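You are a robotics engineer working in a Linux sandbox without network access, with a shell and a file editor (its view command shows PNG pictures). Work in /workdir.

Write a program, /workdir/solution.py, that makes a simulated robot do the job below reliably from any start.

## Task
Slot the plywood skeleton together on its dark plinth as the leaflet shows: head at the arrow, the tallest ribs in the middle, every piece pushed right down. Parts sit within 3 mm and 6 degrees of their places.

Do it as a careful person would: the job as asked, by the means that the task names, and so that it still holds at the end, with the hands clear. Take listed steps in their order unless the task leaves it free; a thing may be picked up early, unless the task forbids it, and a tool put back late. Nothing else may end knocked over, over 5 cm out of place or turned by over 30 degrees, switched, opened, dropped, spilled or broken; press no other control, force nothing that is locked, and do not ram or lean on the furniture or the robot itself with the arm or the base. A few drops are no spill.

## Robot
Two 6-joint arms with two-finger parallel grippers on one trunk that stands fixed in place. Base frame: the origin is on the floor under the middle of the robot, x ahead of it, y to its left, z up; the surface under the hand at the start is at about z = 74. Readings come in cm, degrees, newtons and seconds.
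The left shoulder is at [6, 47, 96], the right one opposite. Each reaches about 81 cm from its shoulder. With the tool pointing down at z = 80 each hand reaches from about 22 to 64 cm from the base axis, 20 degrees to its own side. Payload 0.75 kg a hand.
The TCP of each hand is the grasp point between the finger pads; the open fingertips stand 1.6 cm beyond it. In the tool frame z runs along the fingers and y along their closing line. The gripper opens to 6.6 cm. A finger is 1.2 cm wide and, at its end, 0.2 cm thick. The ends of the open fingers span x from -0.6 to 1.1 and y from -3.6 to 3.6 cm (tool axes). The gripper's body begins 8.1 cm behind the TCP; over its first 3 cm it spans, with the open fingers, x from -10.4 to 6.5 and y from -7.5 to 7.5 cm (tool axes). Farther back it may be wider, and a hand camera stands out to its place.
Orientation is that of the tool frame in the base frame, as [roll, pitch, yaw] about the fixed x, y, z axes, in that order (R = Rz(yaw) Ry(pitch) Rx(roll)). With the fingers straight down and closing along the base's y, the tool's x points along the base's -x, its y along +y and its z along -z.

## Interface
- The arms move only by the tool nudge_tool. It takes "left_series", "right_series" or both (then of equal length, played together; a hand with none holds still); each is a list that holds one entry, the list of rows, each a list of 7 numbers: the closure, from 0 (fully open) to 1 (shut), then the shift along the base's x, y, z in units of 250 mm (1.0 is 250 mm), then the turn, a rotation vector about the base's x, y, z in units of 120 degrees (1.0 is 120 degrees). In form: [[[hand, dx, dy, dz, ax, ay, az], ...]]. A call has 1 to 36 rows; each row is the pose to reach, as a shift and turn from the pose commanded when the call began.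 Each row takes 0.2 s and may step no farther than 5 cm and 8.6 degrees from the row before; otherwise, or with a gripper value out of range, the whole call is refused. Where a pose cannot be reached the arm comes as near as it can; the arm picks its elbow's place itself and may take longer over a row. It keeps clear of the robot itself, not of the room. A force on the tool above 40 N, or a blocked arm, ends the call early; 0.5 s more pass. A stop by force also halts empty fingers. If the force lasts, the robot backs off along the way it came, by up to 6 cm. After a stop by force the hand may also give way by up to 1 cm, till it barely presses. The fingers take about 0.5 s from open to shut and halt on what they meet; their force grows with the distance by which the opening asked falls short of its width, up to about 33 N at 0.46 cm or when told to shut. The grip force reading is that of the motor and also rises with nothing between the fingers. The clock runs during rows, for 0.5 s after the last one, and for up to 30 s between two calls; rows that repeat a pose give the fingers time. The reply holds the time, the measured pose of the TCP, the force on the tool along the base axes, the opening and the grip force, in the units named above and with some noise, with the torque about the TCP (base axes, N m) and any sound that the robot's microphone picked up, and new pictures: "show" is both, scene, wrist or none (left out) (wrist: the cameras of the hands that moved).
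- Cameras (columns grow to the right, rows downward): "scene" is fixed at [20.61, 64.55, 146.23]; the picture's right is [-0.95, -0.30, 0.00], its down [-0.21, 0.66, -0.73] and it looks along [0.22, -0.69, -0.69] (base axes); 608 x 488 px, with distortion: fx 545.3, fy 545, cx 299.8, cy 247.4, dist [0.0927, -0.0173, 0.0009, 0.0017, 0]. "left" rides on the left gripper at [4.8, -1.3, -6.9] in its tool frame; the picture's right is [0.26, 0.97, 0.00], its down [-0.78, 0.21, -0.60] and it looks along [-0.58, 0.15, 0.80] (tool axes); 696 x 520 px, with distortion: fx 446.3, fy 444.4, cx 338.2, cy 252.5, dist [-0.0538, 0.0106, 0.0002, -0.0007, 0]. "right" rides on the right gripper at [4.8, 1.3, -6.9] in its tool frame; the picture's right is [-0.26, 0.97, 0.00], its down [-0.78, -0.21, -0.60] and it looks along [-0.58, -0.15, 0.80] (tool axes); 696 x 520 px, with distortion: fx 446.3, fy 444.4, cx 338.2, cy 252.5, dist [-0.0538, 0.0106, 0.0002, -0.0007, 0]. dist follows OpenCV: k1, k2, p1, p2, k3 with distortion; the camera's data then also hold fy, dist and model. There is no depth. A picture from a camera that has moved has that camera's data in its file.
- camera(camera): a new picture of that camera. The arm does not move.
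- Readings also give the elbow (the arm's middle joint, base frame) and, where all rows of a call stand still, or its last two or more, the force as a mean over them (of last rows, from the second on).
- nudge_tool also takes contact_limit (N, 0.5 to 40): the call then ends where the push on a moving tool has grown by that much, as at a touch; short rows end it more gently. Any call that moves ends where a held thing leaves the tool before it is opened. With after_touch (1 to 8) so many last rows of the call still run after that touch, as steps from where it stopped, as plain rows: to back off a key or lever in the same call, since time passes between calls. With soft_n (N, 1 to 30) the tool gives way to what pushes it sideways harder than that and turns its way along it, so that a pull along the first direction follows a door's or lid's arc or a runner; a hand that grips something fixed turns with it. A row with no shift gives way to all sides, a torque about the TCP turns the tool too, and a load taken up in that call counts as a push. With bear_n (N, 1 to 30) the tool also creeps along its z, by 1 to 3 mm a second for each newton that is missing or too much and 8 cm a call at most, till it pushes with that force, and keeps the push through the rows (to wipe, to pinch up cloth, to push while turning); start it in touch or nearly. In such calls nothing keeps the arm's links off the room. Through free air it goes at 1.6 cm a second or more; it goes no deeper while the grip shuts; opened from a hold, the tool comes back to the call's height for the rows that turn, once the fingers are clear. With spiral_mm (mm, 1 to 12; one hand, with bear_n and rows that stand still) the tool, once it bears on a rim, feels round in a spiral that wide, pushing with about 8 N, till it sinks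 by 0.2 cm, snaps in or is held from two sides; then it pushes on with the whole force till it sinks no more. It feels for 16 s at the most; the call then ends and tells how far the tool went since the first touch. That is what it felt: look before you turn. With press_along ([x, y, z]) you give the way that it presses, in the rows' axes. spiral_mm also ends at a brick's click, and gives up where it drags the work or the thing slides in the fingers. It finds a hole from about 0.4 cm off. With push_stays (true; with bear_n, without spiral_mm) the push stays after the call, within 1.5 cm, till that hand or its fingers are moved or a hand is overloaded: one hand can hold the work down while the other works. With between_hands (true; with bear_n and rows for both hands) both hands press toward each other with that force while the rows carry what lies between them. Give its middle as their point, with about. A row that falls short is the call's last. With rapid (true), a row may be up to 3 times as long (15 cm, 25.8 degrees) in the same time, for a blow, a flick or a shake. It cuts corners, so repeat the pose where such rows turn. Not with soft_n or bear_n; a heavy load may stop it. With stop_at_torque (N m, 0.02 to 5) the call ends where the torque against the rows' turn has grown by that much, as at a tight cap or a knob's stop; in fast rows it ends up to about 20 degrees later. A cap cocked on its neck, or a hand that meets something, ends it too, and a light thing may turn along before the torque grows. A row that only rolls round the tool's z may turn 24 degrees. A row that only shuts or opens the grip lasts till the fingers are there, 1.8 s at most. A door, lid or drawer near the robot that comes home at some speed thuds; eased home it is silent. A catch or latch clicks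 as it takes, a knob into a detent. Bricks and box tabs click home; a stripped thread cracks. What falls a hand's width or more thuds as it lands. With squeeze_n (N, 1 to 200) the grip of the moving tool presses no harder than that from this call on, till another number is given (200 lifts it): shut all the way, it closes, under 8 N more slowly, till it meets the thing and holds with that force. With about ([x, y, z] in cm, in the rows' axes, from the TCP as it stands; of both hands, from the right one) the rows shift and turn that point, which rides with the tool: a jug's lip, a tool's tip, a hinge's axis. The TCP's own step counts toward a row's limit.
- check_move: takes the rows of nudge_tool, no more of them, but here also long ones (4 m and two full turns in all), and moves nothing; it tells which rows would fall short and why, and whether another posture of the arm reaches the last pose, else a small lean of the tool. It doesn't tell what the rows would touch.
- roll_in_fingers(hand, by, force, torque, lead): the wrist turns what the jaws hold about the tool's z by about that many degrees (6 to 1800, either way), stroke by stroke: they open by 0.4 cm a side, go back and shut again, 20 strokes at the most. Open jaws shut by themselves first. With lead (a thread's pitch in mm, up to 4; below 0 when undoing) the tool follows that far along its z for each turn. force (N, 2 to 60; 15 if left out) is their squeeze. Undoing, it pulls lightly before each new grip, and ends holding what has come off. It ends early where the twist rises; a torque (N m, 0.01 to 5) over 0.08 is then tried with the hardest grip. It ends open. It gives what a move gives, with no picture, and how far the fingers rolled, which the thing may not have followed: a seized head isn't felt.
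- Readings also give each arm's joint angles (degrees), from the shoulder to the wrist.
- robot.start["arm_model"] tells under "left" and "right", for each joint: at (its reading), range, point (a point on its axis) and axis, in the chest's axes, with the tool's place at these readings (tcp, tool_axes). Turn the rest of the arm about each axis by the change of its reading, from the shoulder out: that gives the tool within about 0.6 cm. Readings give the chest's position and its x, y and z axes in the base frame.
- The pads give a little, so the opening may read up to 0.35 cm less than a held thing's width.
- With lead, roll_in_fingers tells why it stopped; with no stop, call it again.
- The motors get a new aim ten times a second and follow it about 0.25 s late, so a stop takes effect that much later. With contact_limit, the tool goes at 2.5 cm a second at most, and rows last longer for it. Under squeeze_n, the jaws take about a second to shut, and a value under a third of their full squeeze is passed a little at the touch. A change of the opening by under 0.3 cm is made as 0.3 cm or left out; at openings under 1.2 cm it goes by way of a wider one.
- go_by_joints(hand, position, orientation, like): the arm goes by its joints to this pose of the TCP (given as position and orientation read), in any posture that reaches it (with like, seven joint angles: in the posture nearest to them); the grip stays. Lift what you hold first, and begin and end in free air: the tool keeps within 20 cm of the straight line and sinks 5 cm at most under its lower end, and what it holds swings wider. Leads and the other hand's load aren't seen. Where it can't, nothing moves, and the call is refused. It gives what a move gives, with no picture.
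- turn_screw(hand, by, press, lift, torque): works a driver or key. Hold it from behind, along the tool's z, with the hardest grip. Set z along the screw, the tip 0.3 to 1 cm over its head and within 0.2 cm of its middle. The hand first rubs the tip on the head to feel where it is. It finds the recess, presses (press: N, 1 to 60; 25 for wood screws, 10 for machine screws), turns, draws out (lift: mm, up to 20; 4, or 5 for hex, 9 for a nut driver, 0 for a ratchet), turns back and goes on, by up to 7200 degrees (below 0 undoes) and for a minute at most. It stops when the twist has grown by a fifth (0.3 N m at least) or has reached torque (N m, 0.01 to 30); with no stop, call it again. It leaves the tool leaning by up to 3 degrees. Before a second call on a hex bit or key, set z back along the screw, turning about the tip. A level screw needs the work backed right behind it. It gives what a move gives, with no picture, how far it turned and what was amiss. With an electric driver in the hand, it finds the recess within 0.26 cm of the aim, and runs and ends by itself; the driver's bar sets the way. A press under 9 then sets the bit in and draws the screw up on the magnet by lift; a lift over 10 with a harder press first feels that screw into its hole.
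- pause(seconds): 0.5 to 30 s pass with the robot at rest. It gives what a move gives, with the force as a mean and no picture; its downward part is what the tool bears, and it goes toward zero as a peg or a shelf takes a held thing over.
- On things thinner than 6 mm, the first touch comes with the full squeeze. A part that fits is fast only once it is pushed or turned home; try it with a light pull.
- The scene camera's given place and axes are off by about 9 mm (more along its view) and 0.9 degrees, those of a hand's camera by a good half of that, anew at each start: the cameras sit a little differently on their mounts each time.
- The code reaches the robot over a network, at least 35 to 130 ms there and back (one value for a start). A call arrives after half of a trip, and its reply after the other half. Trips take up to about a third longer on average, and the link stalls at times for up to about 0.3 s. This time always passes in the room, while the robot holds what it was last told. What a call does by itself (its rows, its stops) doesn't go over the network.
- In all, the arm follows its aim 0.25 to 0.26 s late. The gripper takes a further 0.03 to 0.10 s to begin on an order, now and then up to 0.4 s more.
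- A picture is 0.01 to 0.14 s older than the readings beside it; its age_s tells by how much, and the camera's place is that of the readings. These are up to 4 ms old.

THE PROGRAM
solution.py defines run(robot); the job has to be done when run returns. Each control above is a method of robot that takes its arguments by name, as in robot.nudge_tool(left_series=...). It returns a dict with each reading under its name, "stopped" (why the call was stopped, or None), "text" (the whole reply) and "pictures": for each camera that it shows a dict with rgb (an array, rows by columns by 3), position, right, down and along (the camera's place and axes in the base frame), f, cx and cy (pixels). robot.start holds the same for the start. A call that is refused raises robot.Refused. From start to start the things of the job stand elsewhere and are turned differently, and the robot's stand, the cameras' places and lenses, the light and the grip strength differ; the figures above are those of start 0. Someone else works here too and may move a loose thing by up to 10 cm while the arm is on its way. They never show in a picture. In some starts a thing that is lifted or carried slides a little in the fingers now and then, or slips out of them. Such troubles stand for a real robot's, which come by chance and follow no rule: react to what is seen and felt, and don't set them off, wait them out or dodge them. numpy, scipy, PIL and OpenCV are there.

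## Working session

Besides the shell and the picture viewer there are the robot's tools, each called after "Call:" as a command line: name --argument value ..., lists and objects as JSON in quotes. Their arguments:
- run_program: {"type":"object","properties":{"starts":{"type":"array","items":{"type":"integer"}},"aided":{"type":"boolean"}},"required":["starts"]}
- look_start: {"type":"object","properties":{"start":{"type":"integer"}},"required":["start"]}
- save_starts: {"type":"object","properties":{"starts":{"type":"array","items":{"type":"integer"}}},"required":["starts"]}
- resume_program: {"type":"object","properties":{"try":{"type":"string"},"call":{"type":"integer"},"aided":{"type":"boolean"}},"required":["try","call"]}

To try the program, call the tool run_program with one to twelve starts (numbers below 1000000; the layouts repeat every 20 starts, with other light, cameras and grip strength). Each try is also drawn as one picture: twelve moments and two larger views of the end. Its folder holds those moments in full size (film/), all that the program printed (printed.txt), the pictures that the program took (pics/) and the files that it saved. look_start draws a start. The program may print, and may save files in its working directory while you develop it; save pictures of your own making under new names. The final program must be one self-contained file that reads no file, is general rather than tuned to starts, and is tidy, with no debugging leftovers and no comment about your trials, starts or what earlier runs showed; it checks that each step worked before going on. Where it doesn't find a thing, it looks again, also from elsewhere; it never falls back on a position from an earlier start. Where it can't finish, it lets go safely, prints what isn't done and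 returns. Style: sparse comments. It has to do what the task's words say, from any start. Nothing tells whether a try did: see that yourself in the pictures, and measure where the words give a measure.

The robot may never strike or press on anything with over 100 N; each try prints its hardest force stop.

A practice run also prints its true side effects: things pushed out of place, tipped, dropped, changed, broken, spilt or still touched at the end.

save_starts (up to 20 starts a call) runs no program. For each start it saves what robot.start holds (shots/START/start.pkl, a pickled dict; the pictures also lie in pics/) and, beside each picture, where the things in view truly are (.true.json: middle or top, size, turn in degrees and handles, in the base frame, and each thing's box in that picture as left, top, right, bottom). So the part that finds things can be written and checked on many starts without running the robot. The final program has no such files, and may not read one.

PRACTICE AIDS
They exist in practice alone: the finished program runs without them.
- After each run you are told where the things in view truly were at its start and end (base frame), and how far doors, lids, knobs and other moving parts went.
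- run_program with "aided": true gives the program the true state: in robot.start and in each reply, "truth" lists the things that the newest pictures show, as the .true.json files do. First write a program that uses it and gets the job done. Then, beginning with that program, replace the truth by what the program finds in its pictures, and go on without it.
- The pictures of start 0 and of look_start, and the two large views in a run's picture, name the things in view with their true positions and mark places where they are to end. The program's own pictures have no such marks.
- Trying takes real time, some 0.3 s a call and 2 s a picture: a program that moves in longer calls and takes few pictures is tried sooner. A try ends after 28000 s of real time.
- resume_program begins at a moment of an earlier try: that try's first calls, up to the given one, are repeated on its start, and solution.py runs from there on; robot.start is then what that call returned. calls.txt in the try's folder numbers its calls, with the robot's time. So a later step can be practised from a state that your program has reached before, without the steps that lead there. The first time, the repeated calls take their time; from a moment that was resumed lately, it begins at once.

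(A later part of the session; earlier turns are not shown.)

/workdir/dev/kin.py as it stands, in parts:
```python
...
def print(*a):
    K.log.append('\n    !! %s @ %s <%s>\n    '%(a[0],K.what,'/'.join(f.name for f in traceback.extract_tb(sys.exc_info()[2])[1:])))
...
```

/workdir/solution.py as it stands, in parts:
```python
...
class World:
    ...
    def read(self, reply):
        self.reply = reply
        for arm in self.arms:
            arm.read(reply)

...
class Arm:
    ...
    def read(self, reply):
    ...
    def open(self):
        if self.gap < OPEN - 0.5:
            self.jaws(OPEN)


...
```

```bash
cd /workdir && cmp solution.py tmp/final_051.py && echo identical && python3 -c "import ast;ast.parse(open('solution.py').read());print('parses')" && wc -l solution.py && grep -nE "open\(|pickle|truth|imwrite|\.save\(|np\.load|TODO|debug" solution.py | head -20; grep -nE "^\s*#|  # " solution.py | head -80
```

```text
identical
parses
2220 solution.py
888:    def open(self):
1492:            arm.open()
1767:    arm.open()
2040:                arm.open()
24:# ---------------------------------------------------------------- poses
98:# ---------------------------------------------------------------- shapes
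222:    shape.edges = shape.edges[shape.edges[:, :2, 2].min(1) > 1]  # a dark band makes the lower edges unreliable
294:# ---------------------------------------------------------------- pictures
464:# ---------------------------------------------------------------- what is known
661:# ---------------------------------------------------------------- arms
898:# ---------------------------------------------------------------- finding things
1168:    # The outlines overlap, so the likelier names are then weighed by their edges.
1241:# ---------------------------------------------------------------- ways through the room
1497:# ---------------------------------------------------------------- places and grips
1575:# Spots to grip, in the piece's plane: x, z, the width across its edges (0: by its faces) and a cost.
1585:# Further spots for a fallen piece: the same, and the slope of the closing line.
1736:# ---------------------------------------------------------------- taking and fitting pieces
1838:        # Held lightly, a blocked piece slides in the fingers rather than jam or tip the skeleton.
1998:# ---------------------------------------------------------------- the job
2000:# Places of the left hand for a look over the table, with heading and tilt; the right hand mirrors them.
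```

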